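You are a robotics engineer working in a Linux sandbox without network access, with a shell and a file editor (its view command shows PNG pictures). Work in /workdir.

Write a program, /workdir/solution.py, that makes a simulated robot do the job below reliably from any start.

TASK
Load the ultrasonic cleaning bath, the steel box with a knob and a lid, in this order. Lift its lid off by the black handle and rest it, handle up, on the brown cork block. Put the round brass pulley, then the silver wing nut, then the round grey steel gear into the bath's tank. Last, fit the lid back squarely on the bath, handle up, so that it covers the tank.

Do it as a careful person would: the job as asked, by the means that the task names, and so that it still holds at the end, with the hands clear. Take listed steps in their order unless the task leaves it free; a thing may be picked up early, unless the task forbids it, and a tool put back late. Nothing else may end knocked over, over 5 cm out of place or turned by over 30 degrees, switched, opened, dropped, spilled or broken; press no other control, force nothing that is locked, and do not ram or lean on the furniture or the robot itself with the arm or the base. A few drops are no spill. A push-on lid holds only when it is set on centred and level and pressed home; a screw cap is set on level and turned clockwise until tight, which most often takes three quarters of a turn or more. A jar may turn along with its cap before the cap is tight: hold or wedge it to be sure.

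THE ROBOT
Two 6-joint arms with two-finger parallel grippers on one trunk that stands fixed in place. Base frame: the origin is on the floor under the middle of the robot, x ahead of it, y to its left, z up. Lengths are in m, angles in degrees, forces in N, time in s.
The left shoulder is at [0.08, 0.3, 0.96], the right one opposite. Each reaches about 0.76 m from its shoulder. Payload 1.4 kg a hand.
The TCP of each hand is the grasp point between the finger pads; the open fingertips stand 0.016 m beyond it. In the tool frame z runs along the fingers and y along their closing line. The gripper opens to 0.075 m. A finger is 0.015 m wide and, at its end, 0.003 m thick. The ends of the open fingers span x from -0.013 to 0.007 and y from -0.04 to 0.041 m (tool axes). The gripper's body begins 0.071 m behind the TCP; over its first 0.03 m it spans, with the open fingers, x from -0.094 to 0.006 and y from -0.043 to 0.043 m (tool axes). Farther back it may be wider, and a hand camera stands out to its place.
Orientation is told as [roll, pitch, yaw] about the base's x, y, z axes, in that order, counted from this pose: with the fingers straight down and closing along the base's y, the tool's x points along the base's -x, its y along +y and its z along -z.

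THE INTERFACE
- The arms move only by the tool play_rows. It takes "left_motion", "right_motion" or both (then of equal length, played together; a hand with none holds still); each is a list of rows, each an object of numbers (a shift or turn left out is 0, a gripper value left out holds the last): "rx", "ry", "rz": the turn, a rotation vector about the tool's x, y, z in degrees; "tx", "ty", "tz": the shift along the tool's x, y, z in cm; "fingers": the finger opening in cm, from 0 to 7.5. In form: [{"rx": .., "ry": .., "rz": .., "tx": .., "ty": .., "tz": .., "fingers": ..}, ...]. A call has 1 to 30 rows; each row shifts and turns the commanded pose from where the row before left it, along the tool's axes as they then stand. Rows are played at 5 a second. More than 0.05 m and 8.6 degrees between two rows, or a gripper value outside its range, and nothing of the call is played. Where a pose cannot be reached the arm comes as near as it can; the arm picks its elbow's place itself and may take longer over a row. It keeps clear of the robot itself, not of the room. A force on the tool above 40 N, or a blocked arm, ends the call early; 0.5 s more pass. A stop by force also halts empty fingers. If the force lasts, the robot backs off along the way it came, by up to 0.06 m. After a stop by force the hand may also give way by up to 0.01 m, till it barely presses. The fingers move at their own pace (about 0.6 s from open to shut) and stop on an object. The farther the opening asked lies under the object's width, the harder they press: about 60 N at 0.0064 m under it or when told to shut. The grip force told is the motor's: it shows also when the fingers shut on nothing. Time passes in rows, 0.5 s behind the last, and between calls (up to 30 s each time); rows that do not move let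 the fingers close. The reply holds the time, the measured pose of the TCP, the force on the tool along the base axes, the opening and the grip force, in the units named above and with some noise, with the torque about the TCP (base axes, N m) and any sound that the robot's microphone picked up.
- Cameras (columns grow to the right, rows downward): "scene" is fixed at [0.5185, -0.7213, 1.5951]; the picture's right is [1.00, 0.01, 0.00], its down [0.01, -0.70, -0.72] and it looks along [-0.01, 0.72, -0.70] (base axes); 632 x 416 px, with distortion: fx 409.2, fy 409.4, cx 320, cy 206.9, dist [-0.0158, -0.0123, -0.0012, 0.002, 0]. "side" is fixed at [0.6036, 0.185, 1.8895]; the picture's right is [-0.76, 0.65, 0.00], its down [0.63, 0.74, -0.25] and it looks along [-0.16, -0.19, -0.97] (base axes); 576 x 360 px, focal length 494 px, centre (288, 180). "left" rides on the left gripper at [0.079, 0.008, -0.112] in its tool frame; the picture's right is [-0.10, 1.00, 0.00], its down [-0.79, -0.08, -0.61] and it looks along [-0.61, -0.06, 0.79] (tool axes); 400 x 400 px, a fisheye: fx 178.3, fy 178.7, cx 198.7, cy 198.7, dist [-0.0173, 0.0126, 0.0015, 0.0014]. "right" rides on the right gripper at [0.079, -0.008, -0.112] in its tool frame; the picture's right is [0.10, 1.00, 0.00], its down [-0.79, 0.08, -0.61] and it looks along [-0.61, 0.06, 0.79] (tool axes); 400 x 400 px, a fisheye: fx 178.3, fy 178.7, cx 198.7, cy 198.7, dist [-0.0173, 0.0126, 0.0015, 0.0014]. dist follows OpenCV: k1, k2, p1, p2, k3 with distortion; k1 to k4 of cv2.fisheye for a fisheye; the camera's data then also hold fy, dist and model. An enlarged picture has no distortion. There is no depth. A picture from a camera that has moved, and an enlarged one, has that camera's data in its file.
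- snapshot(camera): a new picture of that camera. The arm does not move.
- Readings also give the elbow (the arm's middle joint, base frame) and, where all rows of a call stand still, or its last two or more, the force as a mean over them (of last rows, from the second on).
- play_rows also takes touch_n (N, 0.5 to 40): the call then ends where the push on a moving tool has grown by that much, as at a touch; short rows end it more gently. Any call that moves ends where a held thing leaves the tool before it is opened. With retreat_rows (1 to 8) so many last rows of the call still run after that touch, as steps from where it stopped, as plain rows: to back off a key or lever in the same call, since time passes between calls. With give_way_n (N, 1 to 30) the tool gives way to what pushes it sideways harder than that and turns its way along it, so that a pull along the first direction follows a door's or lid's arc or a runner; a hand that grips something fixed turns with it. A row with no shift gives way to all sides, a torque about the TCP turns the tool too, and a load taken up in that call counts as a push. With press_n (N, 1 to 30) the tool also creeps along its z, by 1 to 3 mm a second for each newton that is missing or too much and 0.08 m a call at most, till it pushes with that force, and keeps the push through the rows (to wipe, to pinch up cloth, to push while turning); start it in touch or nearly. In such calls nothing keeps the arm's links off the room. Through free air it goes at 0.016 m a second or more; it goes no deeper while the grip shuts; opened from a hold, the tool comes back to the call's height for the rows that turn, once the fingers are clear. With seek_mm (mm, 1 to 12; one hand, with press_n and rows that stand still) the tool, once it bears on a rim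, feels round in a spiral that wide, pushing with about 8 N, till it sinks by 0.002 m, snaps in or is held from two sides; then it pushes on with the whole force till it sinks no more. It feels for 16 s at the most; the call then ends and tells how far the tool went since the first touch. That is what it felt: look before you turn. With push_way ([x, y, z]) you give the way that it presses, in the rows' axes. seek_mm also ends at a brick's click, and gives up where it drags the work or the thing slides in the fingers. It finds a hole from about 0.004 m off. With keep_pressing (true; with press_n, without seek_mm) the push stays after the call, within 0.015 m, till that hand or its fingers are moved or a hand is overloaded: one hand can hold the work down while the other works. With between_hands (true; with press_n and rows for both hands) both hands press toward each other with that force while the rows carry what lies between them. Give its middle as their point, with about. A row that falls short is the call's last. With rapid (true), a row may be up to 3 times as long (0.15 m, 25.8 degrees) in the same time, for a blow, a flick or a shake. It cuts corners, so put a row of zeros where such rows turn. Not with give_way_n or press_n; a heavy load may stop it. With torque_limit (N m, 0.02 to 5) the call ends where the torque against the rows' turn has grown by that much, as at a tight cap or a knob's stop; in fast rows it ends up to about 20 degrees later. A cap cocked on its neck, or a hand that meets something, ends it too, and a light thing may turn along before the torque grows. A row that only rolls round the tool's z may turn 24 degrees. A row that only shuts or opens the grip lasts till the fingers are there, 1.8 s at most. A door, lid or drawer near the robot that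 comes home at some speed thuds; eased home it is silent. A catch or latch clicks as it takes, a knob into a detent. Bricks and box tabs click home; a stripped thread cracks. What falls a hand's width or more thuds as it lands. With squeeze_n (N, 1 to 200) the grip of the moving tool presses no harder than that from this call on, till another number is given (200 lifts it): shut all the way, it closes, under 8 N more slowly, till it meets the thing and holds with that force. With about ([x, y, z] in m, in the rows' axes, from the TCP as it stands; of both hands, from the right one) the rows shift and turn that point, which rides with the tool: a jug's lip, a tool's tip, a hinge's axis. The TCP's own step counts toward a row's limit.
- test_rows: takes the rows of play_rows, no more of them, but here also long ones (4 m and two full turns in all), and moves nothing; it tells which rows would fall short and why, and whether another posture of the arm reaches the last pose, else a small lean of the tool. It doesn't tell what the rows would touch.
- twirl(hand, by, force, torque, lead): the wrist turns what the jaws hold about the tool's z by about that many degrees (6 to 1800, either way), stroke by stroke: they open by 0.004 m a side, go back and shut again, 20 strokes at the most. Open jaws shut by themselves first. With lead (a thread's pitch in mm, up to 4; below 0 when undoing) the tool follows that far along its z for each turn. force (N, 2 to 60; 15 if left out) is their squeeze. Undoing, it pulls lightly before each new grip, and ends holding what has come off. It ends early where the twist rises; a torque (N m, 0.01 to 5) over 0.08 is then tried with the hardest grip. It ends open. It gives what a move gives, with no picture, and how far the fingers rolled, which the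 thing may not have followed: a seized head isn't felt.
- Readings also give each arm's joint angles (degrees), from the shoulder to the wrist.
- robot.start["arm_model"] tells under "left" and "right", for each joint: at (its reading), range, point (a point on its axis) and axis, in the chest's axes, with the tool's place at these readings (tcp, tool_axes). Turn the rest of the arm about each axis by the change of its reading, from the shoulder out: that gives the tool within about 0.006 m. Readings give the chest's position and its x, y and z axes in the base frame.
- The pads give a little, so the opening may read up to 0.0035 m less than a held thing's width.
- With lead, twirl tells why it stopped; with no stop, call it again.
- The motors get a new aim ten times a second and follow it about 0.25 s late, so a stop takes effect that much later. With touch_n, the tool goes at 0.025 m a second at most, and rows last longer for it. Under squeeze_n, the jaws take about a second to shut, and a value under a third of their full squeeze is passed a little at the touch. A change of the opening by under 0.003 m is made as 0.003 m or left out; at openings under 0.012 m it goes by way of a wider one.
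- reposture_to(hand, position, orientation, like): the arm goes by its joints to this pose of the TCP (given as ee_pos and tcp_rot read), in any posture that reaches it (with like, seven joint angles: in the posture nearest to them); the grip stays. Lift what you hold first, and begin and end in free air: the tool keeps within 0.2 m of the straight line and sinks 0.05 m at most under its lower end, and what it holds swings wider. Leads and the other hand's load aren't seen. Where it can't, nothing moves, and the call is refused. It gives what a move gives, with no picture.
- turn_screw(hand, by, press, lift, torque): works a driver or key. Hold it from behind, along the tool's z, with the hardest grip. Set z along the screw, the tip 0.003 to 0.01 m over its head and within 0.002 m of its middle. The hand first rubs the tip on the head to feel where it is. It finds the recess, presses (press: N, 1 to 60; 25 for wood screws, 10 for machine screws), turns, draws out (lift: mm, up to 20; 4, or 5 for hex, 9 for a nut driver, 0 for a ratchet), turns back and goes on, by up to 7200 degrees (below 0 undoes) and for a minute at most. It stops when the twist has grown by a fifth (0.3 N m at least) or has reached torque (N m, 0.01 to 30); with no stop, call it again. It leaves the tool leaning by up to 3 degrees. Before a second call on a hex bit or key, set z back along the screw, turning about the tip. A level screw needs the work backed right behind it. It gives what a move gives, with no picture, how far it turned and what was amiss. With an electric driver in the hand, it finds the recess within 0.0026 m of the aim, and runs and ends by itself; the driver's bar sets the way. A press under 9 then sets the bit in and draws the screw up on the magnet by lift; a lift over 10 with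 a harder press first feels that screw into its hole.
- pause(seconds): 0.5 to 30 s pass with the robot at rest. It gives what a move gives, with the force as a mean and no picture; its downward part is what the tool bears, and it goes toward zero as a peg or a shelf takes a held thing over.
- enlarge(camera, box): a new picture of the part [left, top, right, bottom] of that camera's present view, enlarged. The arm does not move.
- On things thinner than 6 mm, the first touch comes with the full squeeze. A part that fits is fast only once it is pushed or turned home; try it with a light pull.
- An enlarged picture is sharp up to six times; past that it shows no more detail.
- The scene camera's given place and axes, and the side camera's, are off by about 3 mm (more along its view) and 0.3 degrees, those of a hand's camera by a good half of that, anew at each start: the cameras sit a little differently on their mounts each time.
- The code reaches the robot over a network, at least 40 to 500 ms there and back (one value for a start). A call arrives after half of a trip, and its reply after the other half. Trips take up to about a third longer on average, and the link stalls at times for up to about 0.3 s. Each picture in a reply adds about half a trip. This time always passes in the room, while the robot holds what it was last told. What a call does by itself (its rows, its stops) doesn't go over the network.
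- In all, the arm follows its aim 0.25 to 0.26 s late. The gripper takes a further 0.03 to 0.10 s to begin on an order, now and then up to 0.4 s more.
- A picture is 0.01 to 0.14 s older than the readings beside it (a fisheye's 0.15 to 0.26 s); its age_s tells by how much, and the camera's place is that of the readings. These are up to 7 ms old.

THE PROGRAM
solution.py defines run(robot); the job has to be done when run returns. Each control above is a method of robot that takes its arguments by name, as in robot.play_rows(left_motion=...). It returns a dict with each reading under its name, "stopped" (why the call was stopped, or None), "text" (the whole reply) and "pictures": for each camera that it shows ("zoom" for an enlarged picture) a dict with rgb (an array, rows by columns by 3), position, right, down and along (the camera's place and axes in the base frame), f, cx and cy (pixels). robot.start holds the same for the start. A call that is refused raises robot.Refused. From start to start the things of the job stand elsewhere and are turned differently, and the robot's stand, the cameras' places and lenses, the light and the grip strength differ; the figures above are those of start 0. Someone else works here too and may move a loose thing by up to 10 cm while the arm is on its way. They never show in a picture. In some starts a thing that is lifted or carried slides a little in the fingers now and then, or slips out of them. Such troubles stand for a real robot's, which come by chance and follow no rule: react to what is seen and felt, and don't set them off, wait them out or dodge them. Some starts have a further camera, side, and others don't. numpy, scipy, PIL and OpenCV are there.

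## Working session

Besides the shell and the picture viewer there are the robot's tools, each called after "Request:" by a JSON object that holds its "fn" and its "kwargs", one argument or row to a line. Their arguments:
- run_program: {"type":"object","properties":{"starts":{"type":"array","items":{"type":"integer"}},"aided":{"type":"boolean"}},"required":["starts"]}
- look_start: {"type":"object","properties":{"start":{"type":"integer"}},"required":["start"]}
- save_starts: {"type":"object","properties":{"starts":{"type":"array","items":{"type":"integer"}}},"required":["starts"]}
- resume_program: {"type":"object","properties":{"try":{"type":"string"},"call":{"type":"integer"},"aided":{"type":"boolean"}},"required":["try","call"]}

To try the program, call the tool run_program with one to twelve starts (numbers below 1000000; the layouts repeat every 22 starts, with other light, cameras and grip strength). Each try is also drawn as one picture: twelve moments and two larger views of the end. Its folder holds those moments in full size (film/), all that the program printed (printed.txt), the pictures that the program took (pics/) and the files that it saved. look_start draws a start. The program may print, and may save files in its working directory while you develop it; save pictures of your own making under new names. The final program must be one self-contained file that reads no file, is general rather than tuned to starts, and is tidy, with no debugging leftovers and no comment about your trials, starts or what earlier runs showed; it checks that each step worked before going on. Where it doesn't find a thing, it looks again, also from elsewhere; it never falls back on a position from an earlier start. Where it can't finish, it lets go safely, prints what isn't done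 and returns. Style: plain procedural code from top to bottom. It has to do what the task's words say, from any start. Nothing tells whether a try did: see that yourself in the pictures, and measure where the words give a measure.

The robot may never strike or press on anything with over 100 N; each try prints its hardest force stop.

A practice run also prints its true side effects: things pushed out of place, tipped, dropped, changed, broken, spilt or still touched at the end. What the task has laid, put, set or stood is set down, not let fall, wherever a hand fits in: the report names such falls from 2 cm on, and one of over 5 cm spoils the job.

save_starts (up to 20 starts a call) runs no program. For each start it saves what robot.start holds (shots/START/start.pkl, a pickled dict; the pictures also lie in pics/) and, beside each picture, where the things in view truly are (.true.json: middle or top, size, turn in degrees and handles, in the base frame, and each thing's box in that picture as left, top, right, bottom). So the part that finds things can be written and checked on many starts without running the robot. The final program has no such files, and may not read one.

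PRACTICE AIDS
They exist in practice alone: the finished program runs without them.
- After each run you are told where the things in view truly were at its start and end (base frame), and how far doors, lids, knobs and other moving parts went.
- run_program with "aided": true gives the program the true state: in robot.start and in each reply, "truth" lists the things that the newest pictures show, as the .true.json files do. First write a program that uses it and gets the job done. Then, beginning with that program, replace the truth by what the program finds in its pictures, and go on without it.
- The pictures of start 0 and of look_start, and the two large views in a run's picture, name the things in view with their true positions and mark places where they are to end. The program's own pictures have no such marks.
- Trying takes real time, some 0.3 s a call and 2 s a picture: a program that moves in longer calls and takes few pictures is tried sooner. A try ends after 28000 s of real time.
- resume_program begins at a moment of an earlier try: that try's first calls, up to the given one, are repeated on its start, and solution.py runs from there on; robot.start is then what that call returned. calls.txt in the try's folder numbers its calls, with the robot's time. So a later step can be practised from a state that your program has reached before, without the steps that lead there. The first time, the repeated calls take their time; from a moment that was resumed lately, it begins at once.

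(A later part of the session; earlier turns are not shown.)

View /workdir/dev/o.jpg

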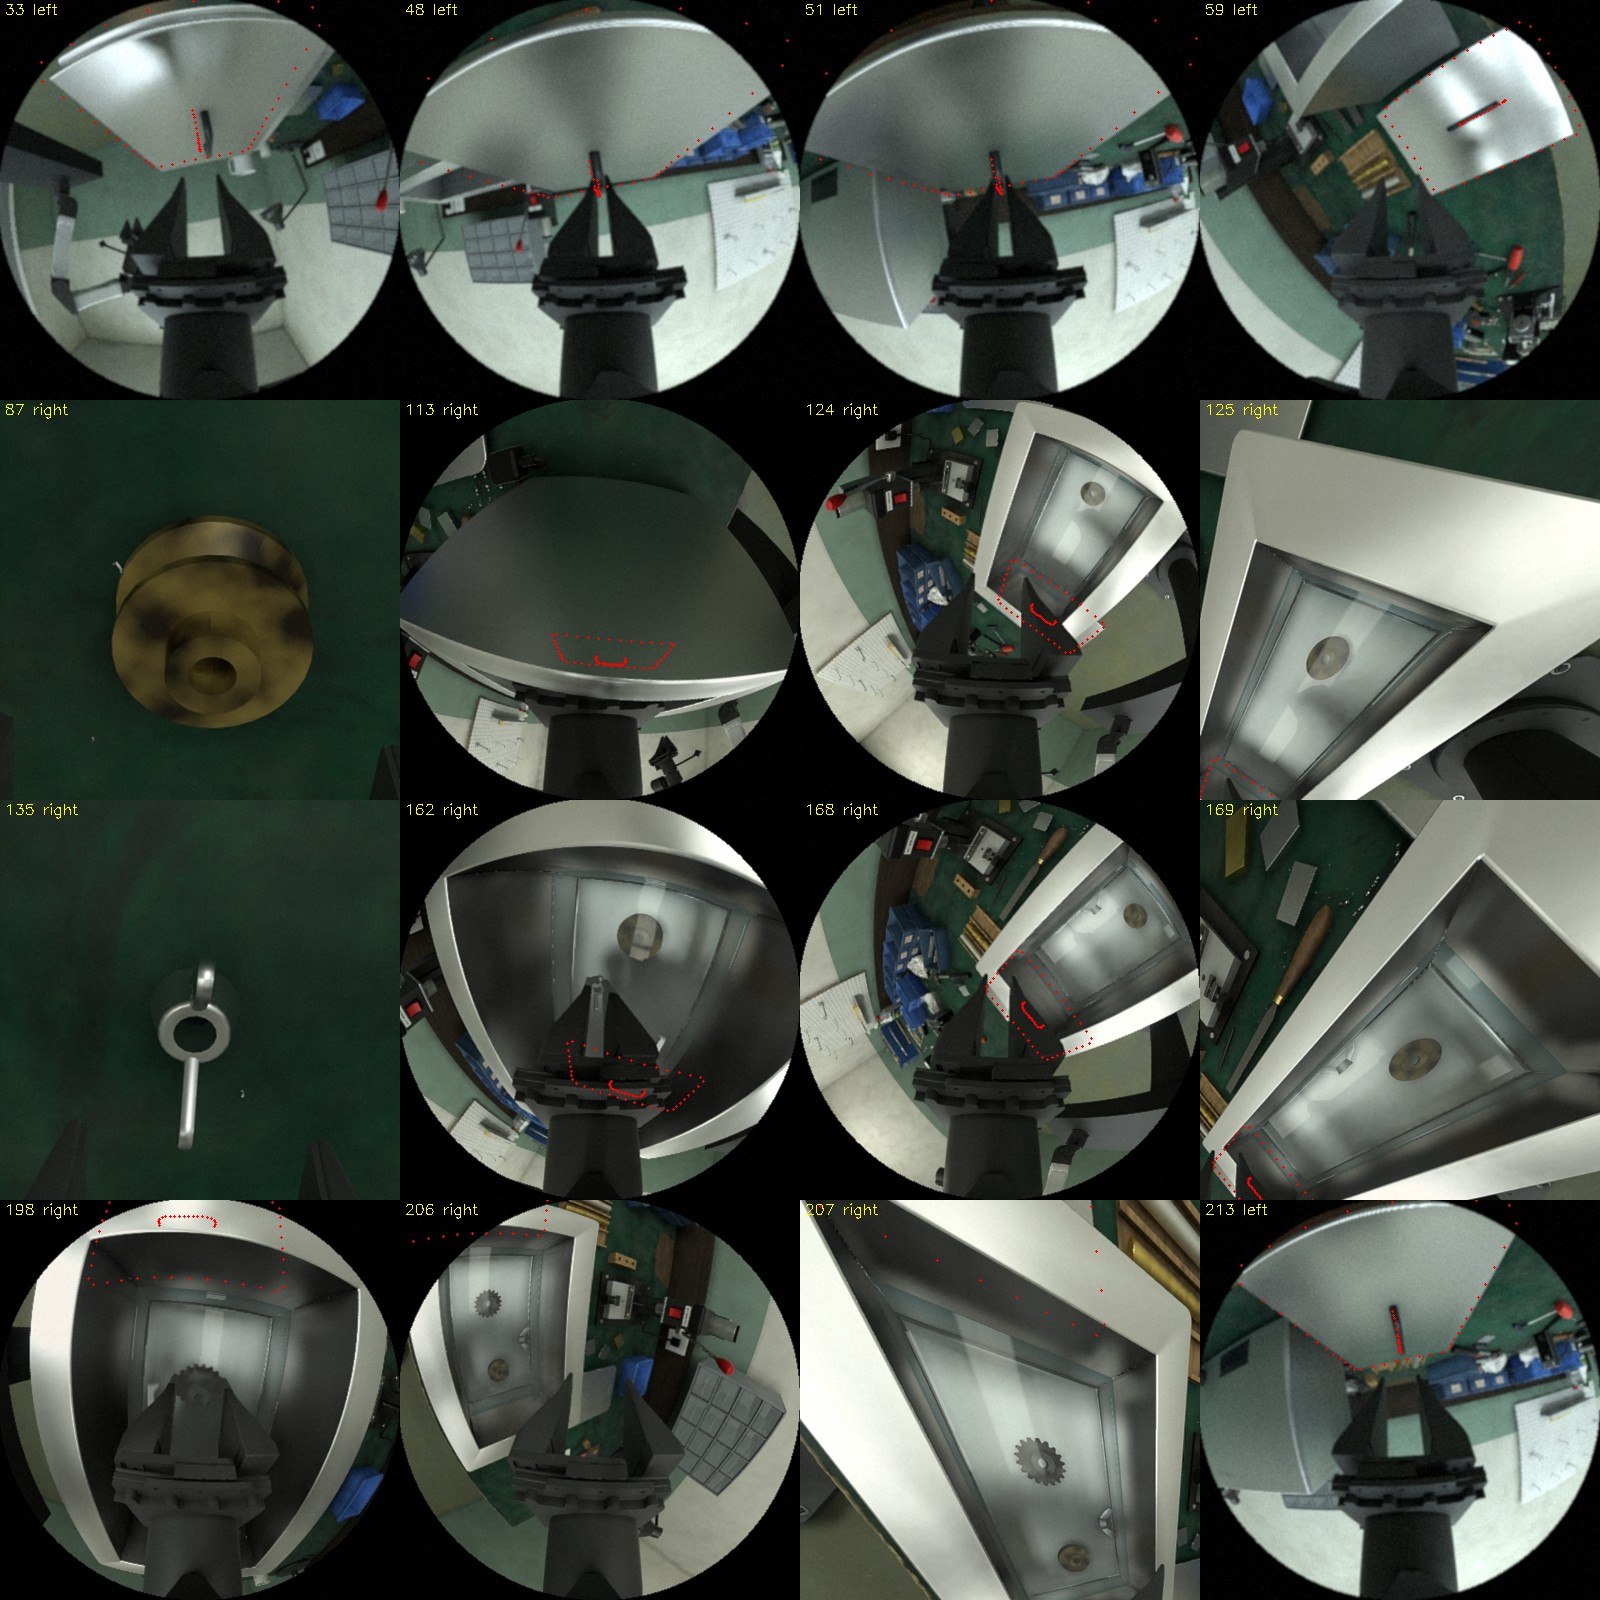

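```bash
cd /workdir && wc -l src/*.py dev/*.py && cat src/a_kin.py src/b_cam.py
```

```text
  112 src/a_kin.py
   82 src/b_cam.py
   67 src/c_fit.py
  107 src/d_room.py
  116 src/e_move.py
   91 src/f_look.py
  153 src/g_plan.py
  148 src/h_find.py
  250 src/i_job.py
   42 dev/ba.py
  138 dev/base0.py
    7 dev/build.py
    8 dev/common.py
   47 dev/devtail.py
   10 dev/err.py
   36 dev/err2.py
   16 dev/err3.py
   28 dev/feas.py
   60 dev/gt.py
   26 dev/lib.py
   20 dev/mont.py
   35 dev/pnp.py
   13 dev/probe0.py
   37 dev/probe1.py
   17 dev/probe2.py
   24 dev/t_cal.py
   11 dev/t_lid.py
   25 dev/t_plan.py
 1726 total
"""Load the ultrasonic bath: lid onto the cork block, three parts into the tank, lid back on."""
import itertools

import cv2
import numpy as np
from scipy.spatial.transform import Rotation

X, Y, Z = np.eye(3)
RNG = np.random.default_rng(0)

# The arms: link lengths, joint ranges, and how far friction holds each joint behind its aim.
DOWN = np.diag([-1.0, 1.0, -1.0])
UPPER, FORE, WRIST, FORE_BEND = 0.264, 0.2523, 0.074, np.radians(13.75)
KNUCKLE = np.array([-0.044, 0.0, -0.1663])
LOWEST = np.radians([-100, -70, 24, -82, 8, -112])
HIGHEST = np.radians([100, 110, 168, 82, 172, 112])
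FRICTION = np.radians([0.12, 0.45, 0.2, 0.15, 0.17, 0.18])
PARKED = np.radians([-55, -20, 110, 60, 90, 0])

# What an arm's readings miss: joint offsets, droop under the hand's weight, and the camera's mount.
ERROR_MEAN = np.r_[np.radians([0, 0, 0, 2.5, 0, 0]), np.radians([0, 2, 1.2, 1.5, 5.5, 0]), np.zeros(6)]
ERROR_SPREAD = np.r_[np.radians([0.1, 1, 1, 3, 1.5, 2]), np.radians([0.01, 1, 1, 2, 3, 0.01]), [0.004] * 3, [0.002] * 3]

# The bench and the things on it.
BENCH, BLOCK_TOP, BATH_TOP, TANK_FLOOR, LID_THICKNESS, HANDLE_HEIGHT = 0.78, 0.81, 0.96, 0.86, 0.003, 0.023
PARTS = {'brass pulley': np.array([0.033, 0.033, 0.021]),
         'wing nut': np.array([0.038, 0.012, 0.019]),
         'steel gear': np.array([0.038, 0.038, 0.018])}

LID_OPENING = 0.026

# What is known so far: the robot, its last readings, and the poses (x, y, z, yaw, roll, pitch) of things.
world = {}


# ---------------------------------------------------------------- geometry

def turn(axis, angle):
    cross, angle = np.cross(np.eye(3), axis), np.asarray(angle)[..., None, None]
    return np.eye(3) + np.sin(angle) * cross + (1 - np.cos(angle)) * (cross @ cross)


def flip(R):
    return np.swapaxes(R, -1, -2)


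def place(points, p, R):
    """Points of a body, for one or many poses (p, R) of it."""
    return p[..., None, :] + points @ flip(R)


def forward(arm, q):
    """Tool position and axes at joint angles q, and the points along the arm."""
    side = arm['side']
    pan = turn(Z, -side * q[..., 0])
    shoulder = arm['base'] + pan @ (0.02 * X)
    elbow = shoulder + pan @ turn(Y, q[..., 1]) @ (UPPER * Z)
    wrist = elbow + pan @ turn(Y, q[..., 1] + q[..., 2] - FORE_BEND) @ (FORE * Z)
    hang = pan @ turn(Y, q[..., 1:4].sum(-1) - np.pi)
    knuckle = wrist - hang @ (WRIST * Z)
    R = hang @ turn(X, side * (q[..., 4] - np.pi / 2)) @ turn(Z, side * q[..., 5]) @ DOWN
    return knuckle - R @ KNUCKLE, R, np.stack([shoulder, elbow, wrist, knuckle + hang @ (0.06 * X)], -2)


def inverse(arm, p, R):
    """Joint angles for a tool pose. Out of reach, the elbow's angle falls under its range."""
    side = arm['side']
    knuckle = p + R @ KNUCKLE - arm['base']
    pan = np.arctan2(knuckle[..., 1], knuckle[..., 0])
    M = turn(Z, -pan) @ R @ DOWN
    pitch, roll = np.arctan2(M[..., 0, 2], M[..., 2, 2]), np.arctan2(M[..., 1, 0], M[..., 1, 1])
    yaw = -np.arcsin(np.clip(M[..., 1, 2], -1, 1))
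    out = np.hypot(knuckle[..., 0], knuckle[..., 1]) - 0.02 + WRIST * np.sin(pitch)
    up = knuckle[..., 2] + WRIST * np.cos(pitch)
    cos = (out ** 2 + up ** 2 - UPPER ** 2 - FORE ** 2) / (2 * UPPER * FORE)
    bend = np.arccos(np.clip(cos, -1, 1)) - np.maximum(cos - 1, 0)
    lift = np.arctan2(out, up) - np.arctan2(FORE * np.sin(bend), UPPER + FORE * np.cos(bend))
    elbow = bend + FORE_BEND
    return np.stack([-side * pan, lift, elbow, pitch + np.pi - lift - elbow, side * yaw + np.pi / 2, side * roll], -1)


def joint_error(arm, q, error):
    """True joint angles less their readings."""
    p, R, _ = forward(arm, q[..., None, :] + 0.001 * np.eye(7, 6))
    height = (p + R @ [-0.044, 0, -0.085])[..., 2]
    return error[:6] + error[6:12] * (height[..., 6:] - height[..., :6]) / 0.001


def chain(corners, gap):
    """Points along a line through the corners, at most gap apart."""
    corners = np.array(corners, float)
    runs = [np.linspace(a, b, int(np.linalg.norm(b - a) / gap) + 1, endpoint=False) for a, b in zip(corners, corners[1:])]
    return np.vstack(runs + [corners[-1]])


def rectangle(half_x, half_y, z, gap):
    return chain([(half_x * i, half_y * j, z) for i, j in ((1, 1), (-1, 1), (-1, -1), (1, -1), (1, 1))], gap)


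def optimise(score, low, high, first=4000, batch=500, rounds=10):
    """The best point found in a box, and its score. score(points, progress) rates many points at once."""
    low, high = np.array(low, float), np.array(high, float)
    points = RNG.uniform(low, high, (first, len(low)))
    step = (high - low) * min(0.15, 0.7 * first ** (-1 / len(low)))
    for k in range(rounds):
        scores = np.concatenate([score(part, k / (rounds - 1)) for part in np.array_split(points, len(points) // 1000 + 1)])
        best = points[np.argsort(-scores)[:30]]
        a, b, c = best[RNG.integers(0, 30, (3, batch))]
        points = np.clip(a + (b - c) * RNG.uniform(0, 0.7, (batch, 1)) ** 2 + RNG.normal(size=a.shape) * step, low, high)
        points[:30] = best
        step = step * 0.05 ** (1 / rounds)
    return best[0], scores.max()


# ---------------------------------------------------------------- cameras

def project(picture, points):
    """Pixel columns and rows at which points of the room show."""
    x, y, z = np.moveaxis((points - picture['position']) @ picture['axes'], -1, 0)
    if picture.get('model') == 'fisheye':
        radius = np.hypot(x, y) + 1e-9
        angle = np.minimum(np.arctan2(radius, z), 1.5)
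        gain = angle * np.polyval([*picture['dist'][::-1], 1], angle ** 2) / radius
        x, y = x * gain, y * gain
    else:
        x, y = np.clip([x, y] / np.maximum(z, 1e-3), -3, 3)
        if 'dist' in picture:
            k1, k2, p1, p2, k3 = picture['dist']
            r2 = x * x + y * y
            gain = np.polyval([k3, k2, k1, 1], np.minimum(r2, 1.2))
            x, y = x * gain + 2 * p1 * x * y + p2 * (r2 + 2 * x * x), y * gain + p1 * (r2 + 2 * y * y) + 2 * p2 * x * y
    return np.stack([picture['f'] * x + picture['cx'], picture.get('fy', picture['f']) * y + picture['cy']], -1)


def sample(image, pixels):
    """The image's values at these pixels; NaN outside it."""
    flat = pixels.reshape(-1, pixels.shape[-2], 2).astype(np.float32)
    values = cv2.remap(image, flat, None, cv2.INTER_LINEAR, borderValue=(np.nan,) * 3)
    return values.reshape(pixels.shape[:-1] + image.shape[2:])


def cover(picture, points):
    """Mask of the pixels within the hull of these points."""
    mask = np.zeros(picture['rgb'].shape[:2], np.uint8)
    hull = cv2.convexHull(np.clip(project(picture, points), -3000, 3000).astype(np.int32))
    return cv2.fillConvexPoly(mask, hull, 1) > 0


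def camera_pose(arm, q, mount, error):
    """Where a hand camera truly is at the joint readings q."""
    p, R, _ = forward(arm, q + joint_error(arm, q, error))
    return p + R @ (mount[0] + error[15:]), R @ Rotation.from_rotvec(error[12:15]).as_matrix() @ mount[1]


def features(picture):
    """Viewing rays (in the camera's axes) and descriptors of a fisheye picture's key points."""
    grey = (255 * (picture['rgb'].mean(2) / 255) ** 0.7).astype(np.uint8)
    sift = cv2.SIFT_create(contrastThreshold=0.015, enable_precise_upscale=True)
    keys, descriptors = sift.detectAndCompute(grey, cv2.erode(np.uint8(~picture['hidden']), np.ones((9, 9))))
    flat = (np.array([key.pt for key in keys]) - [picture['cx'], picture['cy']]) / [picture['f'], picture['fy']]
    radius = angle = np.linalg.norm(flat, axis=1) + 1e-9
    for _ in range(8):
        angle = radius / np.polyval([*picture['dist'][::-1], 1], angle ** 2)
    rays = np.c_[flat * (np.sin(angle) / radius)[:, None], np.cos(angle)]
    return rays, np.sqrt(descriptors / descriptors.sum(1, keepdims=True))


def fit_arm_error(arm, pictures):
    """The errors of an arm's readings that make its pictures agree, and how many matches bear them out."""
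    found = [features(picture) for picture in pictures]
    matches = []
    for i, j in itertools.combinations(range(len(pictures)), 2):
        gaps = np.sqrt(np.maximum(2 - 2 * found[i][1] @ found[j][1].T, 1e-9))
        nearest, (first, second) = gaps.argmin(1), np.sort(gaps, 1)[:, :2].T
        good = (gaps.argmin(0)[nearest] == np.arange(len(nearest))) & (first < 0.8 * second)
        matches += [(i, j, *found[i][0][k], *found[j][0][nearest[k]]) for k in np.flatnonzero(good)]
    matches = np.array(matches)
    i, j = matches[:, :2].astype(int).T
    q = np.array([picture['joints'] for picture in pictures])

    def misses(error):
        position, axes = camera_pose(arm, q, arm['mount'], error)
        a, b = np.einsum('nij,nj->ni', axes[i], matches[:, 2:5]), np.einsum('nij,nj->ni', axes[j], matches[:, 5:])
        line = position[j] - position[i]
        return (np.cross(a, b) * line).sum(1) / np.linalg.norm([np.cross(line, a), np.cross(line, b)], axis=(0, 2))

    error = ERROR_MEAN.copy()
    for scale in np.r_[np.geomspace(0.08, 0.004, 20), [0.004] * 8]:
        miss = misses(error)
        slope = np.array([misses(error + 1e-5 * step) - miss for step in np.eye(len(error))]) / 1e-5
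        weight = 1 / (1 + (miss / scale) ** 2) ** 2 / (2 * scale) ** 2
        error -= np.linalg.solve((slope * weight) @ slope.T + np.diag(ERROR_SPREAD ** -2),
                                 (slope * weight) @ miss + (error - ERROR_MEAN) / ERROR_SPREAD ** 2)
    return error, (np.abs(miss) < 0.005).sum()
```

```bash
cd /workdir && cat src/c_fit.py src/d_room.py src/e_move.py
```

```text
# ---------------------------------------------------------------- fitting outlines to pictures

def stroke(points, sign=1, radius=0.0, rise=0.0):
    """Pieces of an outline that runs anticlockwise, brighter (sign > 0) or darker within.

    radius makes it the axis of a round bar, rise the middle of a wall that goes so far up and down.
    """
    steps = np.diff(points, axis=0)
    return np.c_[points[:-1] + steps / 2, steps, np.tile([sign, radius, rise], (len(steps), 1))]


def circle(radius, z, count=24):
    angle = np.linspace(0, 2 * np.pi, count + 1)
    return np.c_[radius * np.cos(angle), radius * np.sin(angle), np.full(count + 1, z)]


BAR = chain([(-0.036, 0, 0.003), (-0.036, 0, 0.015), (-0.028, 0, 0.023), (0.028, 0, 0.023), (0.036, 0, 0.015), (0.036, 0, 0.003)], 0.006)
HANDLE = np.vstack([stroke(BAR, -1, 0.0045), stroke(BAR[::-1], -1, 0.0045)])
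PLATE = stroke(rectangle(0.131, 0.084, 0, 0.022))
LID = np.vstack([HANDLE, PLATE])
RIM = np.vstack([stroke(rectangle(0.135, 0.088, 0, 0.022)), stroke(rectangle(0.107, 0.06, 0, 0.022), -1)])
BLOCK = stroke(rectangle(0.055, 0.031, -0.015, 0.008), rise=0.015)
BRIGHT, WARM, NOT_GREEN = np.array([[1.0, 0, 0], [2.5, -1.5, -1], [2, -1, 0]])


def poses(x):
    """Positions and axes from rows of (x, y, z, yaw, roll, pitch)."""
    return x[..., :3], turn(Z, x[..., 3]) @ turn(Y, x[..., 5]) @ turn(X, x[..., 4])


def shade(picture, tint, blur):
    """One blurred mix of the picture's log colours; NaN where the view is blocked."""
    image = cv2.GaussianBlur((np.log(picture['rgb'] + 15.0) @ tint).astype(np.float32), (0, 0), blur)
    return np.where(picture['hidden'], np.float32('nan'), image)


def contrast(picture, image, outline, p, R, width):
    """For each pose and each piece of the outline, how clearly the image shows it (-1 to 1; NaN if hidden)."""
    sign, radius, rise = outline[:, 6:].T
    middle = place(outline[:, :3], p, R)
    out = np.cross(outline[:, 3:6] @ flip(R), picture['position'] - middle)
    out /= np.linalg.norm(out, axis=-1, keepdims=True)
    up = R[..., None, :, 2]
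    middle = middle + up * (np.sign((out * up).sum(-1)) * rise)[..., None]
    inner = np.where(radius > 0, np.maximum(radius - width, 0), -width)
    inside, outside = (sample(image, project(picture, middle + out * offset[:, None])) for offset in (inner, radius + width))
    step = sign * (inside - outside)
    return step / (np.abs(step) + 0.5)


def fit_outline(pictures, outline, guess, reach, tint=BRIGHT, coarse=0.012, first=3000):
    """The pose within guess +- reach at which the pictures show the outline best, and its mean contrast."""
    guess, images = np.array(guess, float), {}
    pixel = [np.linalg.norm(picture['position'] - guess[:3]) / picture['f'] for picture in pictures]

    def contrasts(x, progress):
        width = coarse * (0.001 / coarse) ** progress
        if progress not in images:
            images.clear()
            images[progress] = [shade(picture, tint, max(0.6, 0.5 * width / size)) for picture, size in zip(pictures, pixel)]
        return np.concatenate([contrast(picture, image, outline, *poses(x), max(width, size))
                               for picture, image, size in zip(pictures, images[progress], pixel)], -1)

    best, score = optimise(lambda x, progress: np.nan_to_num(contrasts(x, progress)).mean(-1), guess - reach, guess + reach, first, 400, 12)
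    return best, score


# ---------------------------------------------------------------- keeping clear

def finger(opening, side):
    """Points along the edges of one finger, in the tool's axes."""
    outer = [(0.008, 0.027, -0.05), (0.004, 0.003, 0.016), (-0.012, 0.003, 0.016), (-0.05, 0.017, -0.028), (-0.09, 0.027, -0.046)]
    inner = [(-0.012, 0, 0.016), (-0.05, 0, -0.028), (-0.094, 0, -0.046)]
    return (np.vstack([chain(outer, 0.012), chain(inner, 0.014)]) + Y * opening / 2) * [1, side, 1]


def hand_balls(opening):
    """The hand as rows of (x, y, z, radius) in the tool's axes: fingers, rail, motor and camera."""
    edges = np.vstack([finger(opening, 1), finger(opening, -1)]
                      + [rectangle(0.052, half, z, 0.014) - 0.044 * X for half, z in ((max(0.047, opening / 2 + 0.025), -0.057), (0.045, -0.08))])
    return np.vstack([np.c_[edges, np.zeros(len(edges))], chain([(-0.044, 0, -0.1, 0.031), (-0.044, 0, -0.17, 0.032)], 0.02),
                      chain([(-0.01, 0, -0.117, 0.008), (0.08, 0, -0.117, 0.012)], 0.02), (0.086, 0, -0.118, 0.025), (-0.082, 0, -0.088, 0.018)])


def gaps(points, boxes):
    """Distance from each point to the nearest box (middle, yaw, half size); negative within one."""
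    points, nearest = points.astype(np.float32), np.inf
    x, y, z = (np.ascontiguousarray(points[..., k]) for k in range(3))
    for middle, yaw, half in boxes:
        (mx, my, mz), (hx, hy, hz), cos, sin = map(float, middle), map(float, half), float(np.cos(yaw)), float(np.sin(yaw))
        a, b, c = np.abs((x - mx) * cos + (y - my) * sin) - hx, np.abs((y - my) * cos - (x - mx) * sin) - hy, np.abs(z - mz) - hz
        outside = np.sqrt(np.maximum(a, 0) ** 2 + np.maximum(b, 0) ** 2 + np.maximum(c, 0) ** 2)
        nearest = np.minimum(nearest, outside + np.minimum(np.maximum(np.maximum(a, b), c), 0))
    return nearest


def arm_balls(arm, q, balls):
    """Middles and radii of the balls that make up an arm and its hand."""
    p, R, links = forward(arm, q)
    share = np.linspace(0, 1, 6)[:, None]
    along = [links[..., k:k + 1, :] * (1 - share) + links[..., k + 1:k + 2, :] * share for k in (0, 1)]
    return np.concatenate([place(balls[:, :3], p, R), along[0][..., 3:5, :], along[1], links[..., 3:, :]], -2), np.r_[balls[:, 3], [0.055] * 8, 0.047]


def clearance(arm, q, balls, boxes):
    """The least gap between the arm and the boxes; negative also where a joint is out of range."""
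    slack = np.minimum(q - LOWEST, HIGHEST - q).min(-1)
    result, free = np.array(0.2 * slack - 0.1), slack > 0
    if free.any():
        points, radii = arm_balls(arm, q[free], balls)
        result[free] = np.clip((gaps(points, boxes) - radii).min(-1), -0.1, 0.004 + slack[free])
    return result


def box_on(pose, half, bottom, top, shift=(0, 0, 0)):
    middle = pose[:3] + turn(Z, pose[3]) @ shift
    return np.r_[middle[:2], (bottom + top) / 2], pose[3], np.r_[half, (top - bottom) / 2]


def obstacles(floor, without=()):
    """The robot's trunk, the bench up to the height floor, its crowded back and ends, and the things found so far."""
    bath = world['bath']
    behind = np.r_[bath[:3], 0]
    boxes = [((0, 0, 0.5), 0, (0.125, 0.45, 0.42)), ((0, 0, 1.3), 0, (0.07, 0.1, 0.4)), ((1.2, 0, floor - 0.5), 0, (1, 2, 0.5)),
             box_on(behind, (0.3, 0.22), BENCH, 1.4, (0.49, 0, 0)), box_on(behind, (0.3, 2), BENCH, 1.1, (0.6, 0, 0)),
             box_on(behind, (0.3, 0.3), BENCH, 1.0, (0.2, 0.98, 0)), box_on(behind, (0.3, 0.3), BENCH, 0.93, (0.35, -0.88, 0)),
             box_on(bath, (0.135, 0.094), BENCH, BENCH + 0.04), box_on(bath, (0.055, 0.108), BENCH, BENCH + 0.05)]
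    if 'bath' not in without:
        boxes.append(box_on(bath, (0.135, 0.088), BENCH, BATH_TOP))
    if 'lid' in world and 'lid' not in without:
        lid = world['lid']
        boxes.append(box_on(lid, (0.131, 0.084), lid[2] - 0.01, lid[2]))
        if 'handle' not in without:
            boxes.append(box_on(lid, (0.04, 0.005), lid[2], lid[2] + 0.028))
    return boxes + [box_on(world[name], size[:2] / 2, BENCH, BENCH + size[2]) for name, size in PARTS.items()
                    if name in world and name not in without]


def between(waypoints, count):
    """count joint settings on each straight run from one waypoint to the next; the waypoints are the last axis but one."""
    share = np.linspace(0, 1, count + 1)[1:, None]
    runs = waypoints[..., :-1, None, :] * (1 - share) + waypoints[..., 1:, None, :] * share
    return runs.reshape(waypoints.shape[:-2] + (-1, 6))


def route(arm, start, goal, balls, boxes, margin):
    """Waypoints from start to goal that keep the margin, or the ends' own gaps near them. None if there are none."""
    ends = clearance(arm, np.array([start, goal]), balls, boxes) - 0.002

    def needed(q):
        away = [np.abs(q - end).max(-1) for end in (start, goal)]
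        return np.minimum(margin, np.minimum(ends[0] + 0.03 * away[0], ends[1] + 0.03 * away[1]))

    def clear(*waypoints):
        q = np.vstack([np.linspace(a, b, int(np.abs(b - a).max() / 0.03) + 2) for a, b in zip(waypoints, waypoints[1:])])
        return all((clearance(arm, some, balls, boxes) >= needed(some)).all() for some in (q[::6], q))

    if clear(start, goal):
        return [goal]
    share = RNG.uniform(0, 1, (700, 1))
    vias = start * (1 - share) + goal * share + RNG.normal(size=(700, 6)) * RNG.uniform(0.05, 0.6, (700, 1))
    vias = vias[clearance(arm, vias, balls, boxes) >= needed(vias)]
    vias = vias[np.argsort(np.linalg.norm(vias - start, axis=1) + np.linalg.norm(vias - goal, axis=1))]
    firsts, lasts = [], []
    for via in vias:
        if clear(start, via):
            firsts.append(via)
        if clear(via, goal):
            lasts.append(via)
        if firsts and lasts and firsts[-1] is lasts[-1]:
            return [via, goal]
    return next(([a, b, goal] for a, b in itertools.product(firsts[:25], lasts[:25]) if clear(a, b)), None)


# ---------------------------------------------------------------- moving

def read_pose(arm):
    reading, name = world['reading'], arm['name']
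    return np.array(reading[name + '_ee_pos']), Rotation.from_euler('xyz', reading[name + '_tcp_rot'], degrees=True).as_matrix() @ DOWN


def read_joints(arm):
    p, R = read_pose(arm)
    return inverse(arm, p + arm['base'] - [0.06, 0.3 * arm['side'], 0.96], R)


def true_joints(arm):
    q = read_joints(arm)
    return q + joint_error(arm, q, arm['error'])


def hand_pose(arm):
    return forward(arm, true_joints(arm))[:2]


def opening(arm):
    return world['reading'][arm['name'] + '_gripper_width']


def play(arm, rows):
    """Play rows. If the arm is stopped, its aim is taken up from where it stands and False returned."""
    for k in range(0, len(rows), 30):
        world['reading'] = world['robot'].play_rows(**{arm['name'] + '_motion': rows[k:k + 30]})
        if world['reading']['stopped']:
            print('STOP', world['reading']['stopped'])  # DEV
            arm['aim'], arm['heading'] = read_joints(arm), np.zeros(6)
            return False
    return True


def aim_along(arm, aims, pace):
    """Lead the arm's aim through these joint settings, by about pace metres a row."""
    q = between(np.array([arm['aim'], *aims]), 40)
    p, R, _ = forward(arm, np.vstack([arm['aim'], q]))
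    turns = Rotation.from_matrix(flip(R[:-1]) @ R[1:]).magnitude()
    effort = np.r_[0, np.cumsum(np.maximum(np.linalg.norm(np.diff(p, axis=0), axis=1), 0.33 * turns) + 1e-9)]
    time = np.linspace(0, 1, int(1.6 * effort[-1] / pace) + 4)
    marks = effort[-1] * (time - 0.6 * np.sin(2 * np.pi * time) / (2 * np.pi))
    p, R, _ = forward(arm, np.array([np.interp(marks, effort, angles) for angles in np.vstack([arm['aim'], q]).T]).T)
    shifts = np.einsum('nji,nj->ni', R[:-1], np.diff(p, axis=0)) * 100
    turns = Rotation.from_matrix(flip(R[:-1]) @ R[1:]).as_rotvec(degrees=True)
    arm['aim'] = aims[-1]
    return play(arm, [dict(zip(('tx', 'ty', 'tz', 'rx', 'ry', 'rz'), row)) for row in np.c_[shifts, turns].tolist()] + [{'tx': 0.0}])


def follow(arm, waypoints, pace=0.046):
    """Move through true joint settings, aiming ahead of each joint by what its friction and the load take."""
    here = read_joints(arm)
    lead, aims = np.clip(arm['aim'] - here, -0.07, 0.07), []
    for waypoint in waypoints:
        goal = waypoint - joint_error(arm, waypoint - arm['error'][:6], arm['error'])
        heading = np.where(np.abs(goal - here) > 0.002, np.sign(goal - here), arm['heading'])
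        lead = lead + FRICTION * (heading - arm['heading'])
        aims += [here + 0.1 * (goal - here) + lead, goal + lead]
        here, arm['heading'] = goal, heading
    return aim_along(arm, aims, pace)


def miss(arm, goal):
    """How far the hand is from a goal: at the fingertips or, where that is more, at the gripper's body."""
    p, R, _ = forward(arm, np.array([true_joints(arm), goal]))
    points = place(np.array([[0, 0, 0.01], [-0.044, 0.03, -0.06], [-0.044, -0.03, -0.06]]), p, R)
    return np.linalg.norm(points[0] - points[1], axis=1).max()


def settle(arm, goal, tolerance=0.002, pace=0.012, tries=7):
    """Go to a goal nearby and correct until the readings show the hand there."""
    for _ in range(tries):
        if miss(arm, goal) < tolerance or not follow(arm, [goal], pace):
            break
        world['log'].append((arm['name'], goal, true_joints(arm), arm['aim'], read_joints(arm), miss(arm, goal)))  # DEV
    return miss(arm, goal) < tolerance + 0.003


def relax(arm):
    """Aim at where the arm stands, so that it neither pushes nor lifts."""
    arm['heading'] = np.zeros(6)
    aim_along(arm, [read_joints(arm)], 0.006)


def touch_down(arm, depth):
    """Lower the hand until something bears it, by depth at the most, and leave it resting there."""
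    p, R, _ = forward(arm, read_joints(arm))
    borne = False
    for drop in np.arange(0.015, depth + 0.015, 0.005):
        aim_along(arm, [inverse(arm, p - drop * Z, R)], 0.006)
        borne = forward(arm, read_joints(arm))[0][2] - (p[2] - drop) > 0.0135
        if borne:
            break
    print('  touch', borne, round(drop, 3), (forward(arm, read_joints(arm))[0] - p) * 1000, world['reading'][arm['name'] + '_contact_force'])  # DEV
    relax(arm)
    return borne


def set_fingers(arm, width):
    play(arm, [{'fingers': 100 * width}])
    return opening(arm)


def travel(arm, goal, margin=0.03, load=np.zeros((0, 4)), pace=0.046):
    """Go to a goal by a clear way."""
    margin += 0 if arm['calibrated'] else 0.025
    path = route(arm, true_joints(arm), goal, np.vstack([hand_balls(opening(arm)), load]), obstacles(BENCH + 0.025), margin)
    return path is not None and follow(arm, path, pace)


def park(arm):
    return np.abs(true_joints(arm) - PARKED).max() < 0.2 or travel(arm, PARKED)
```

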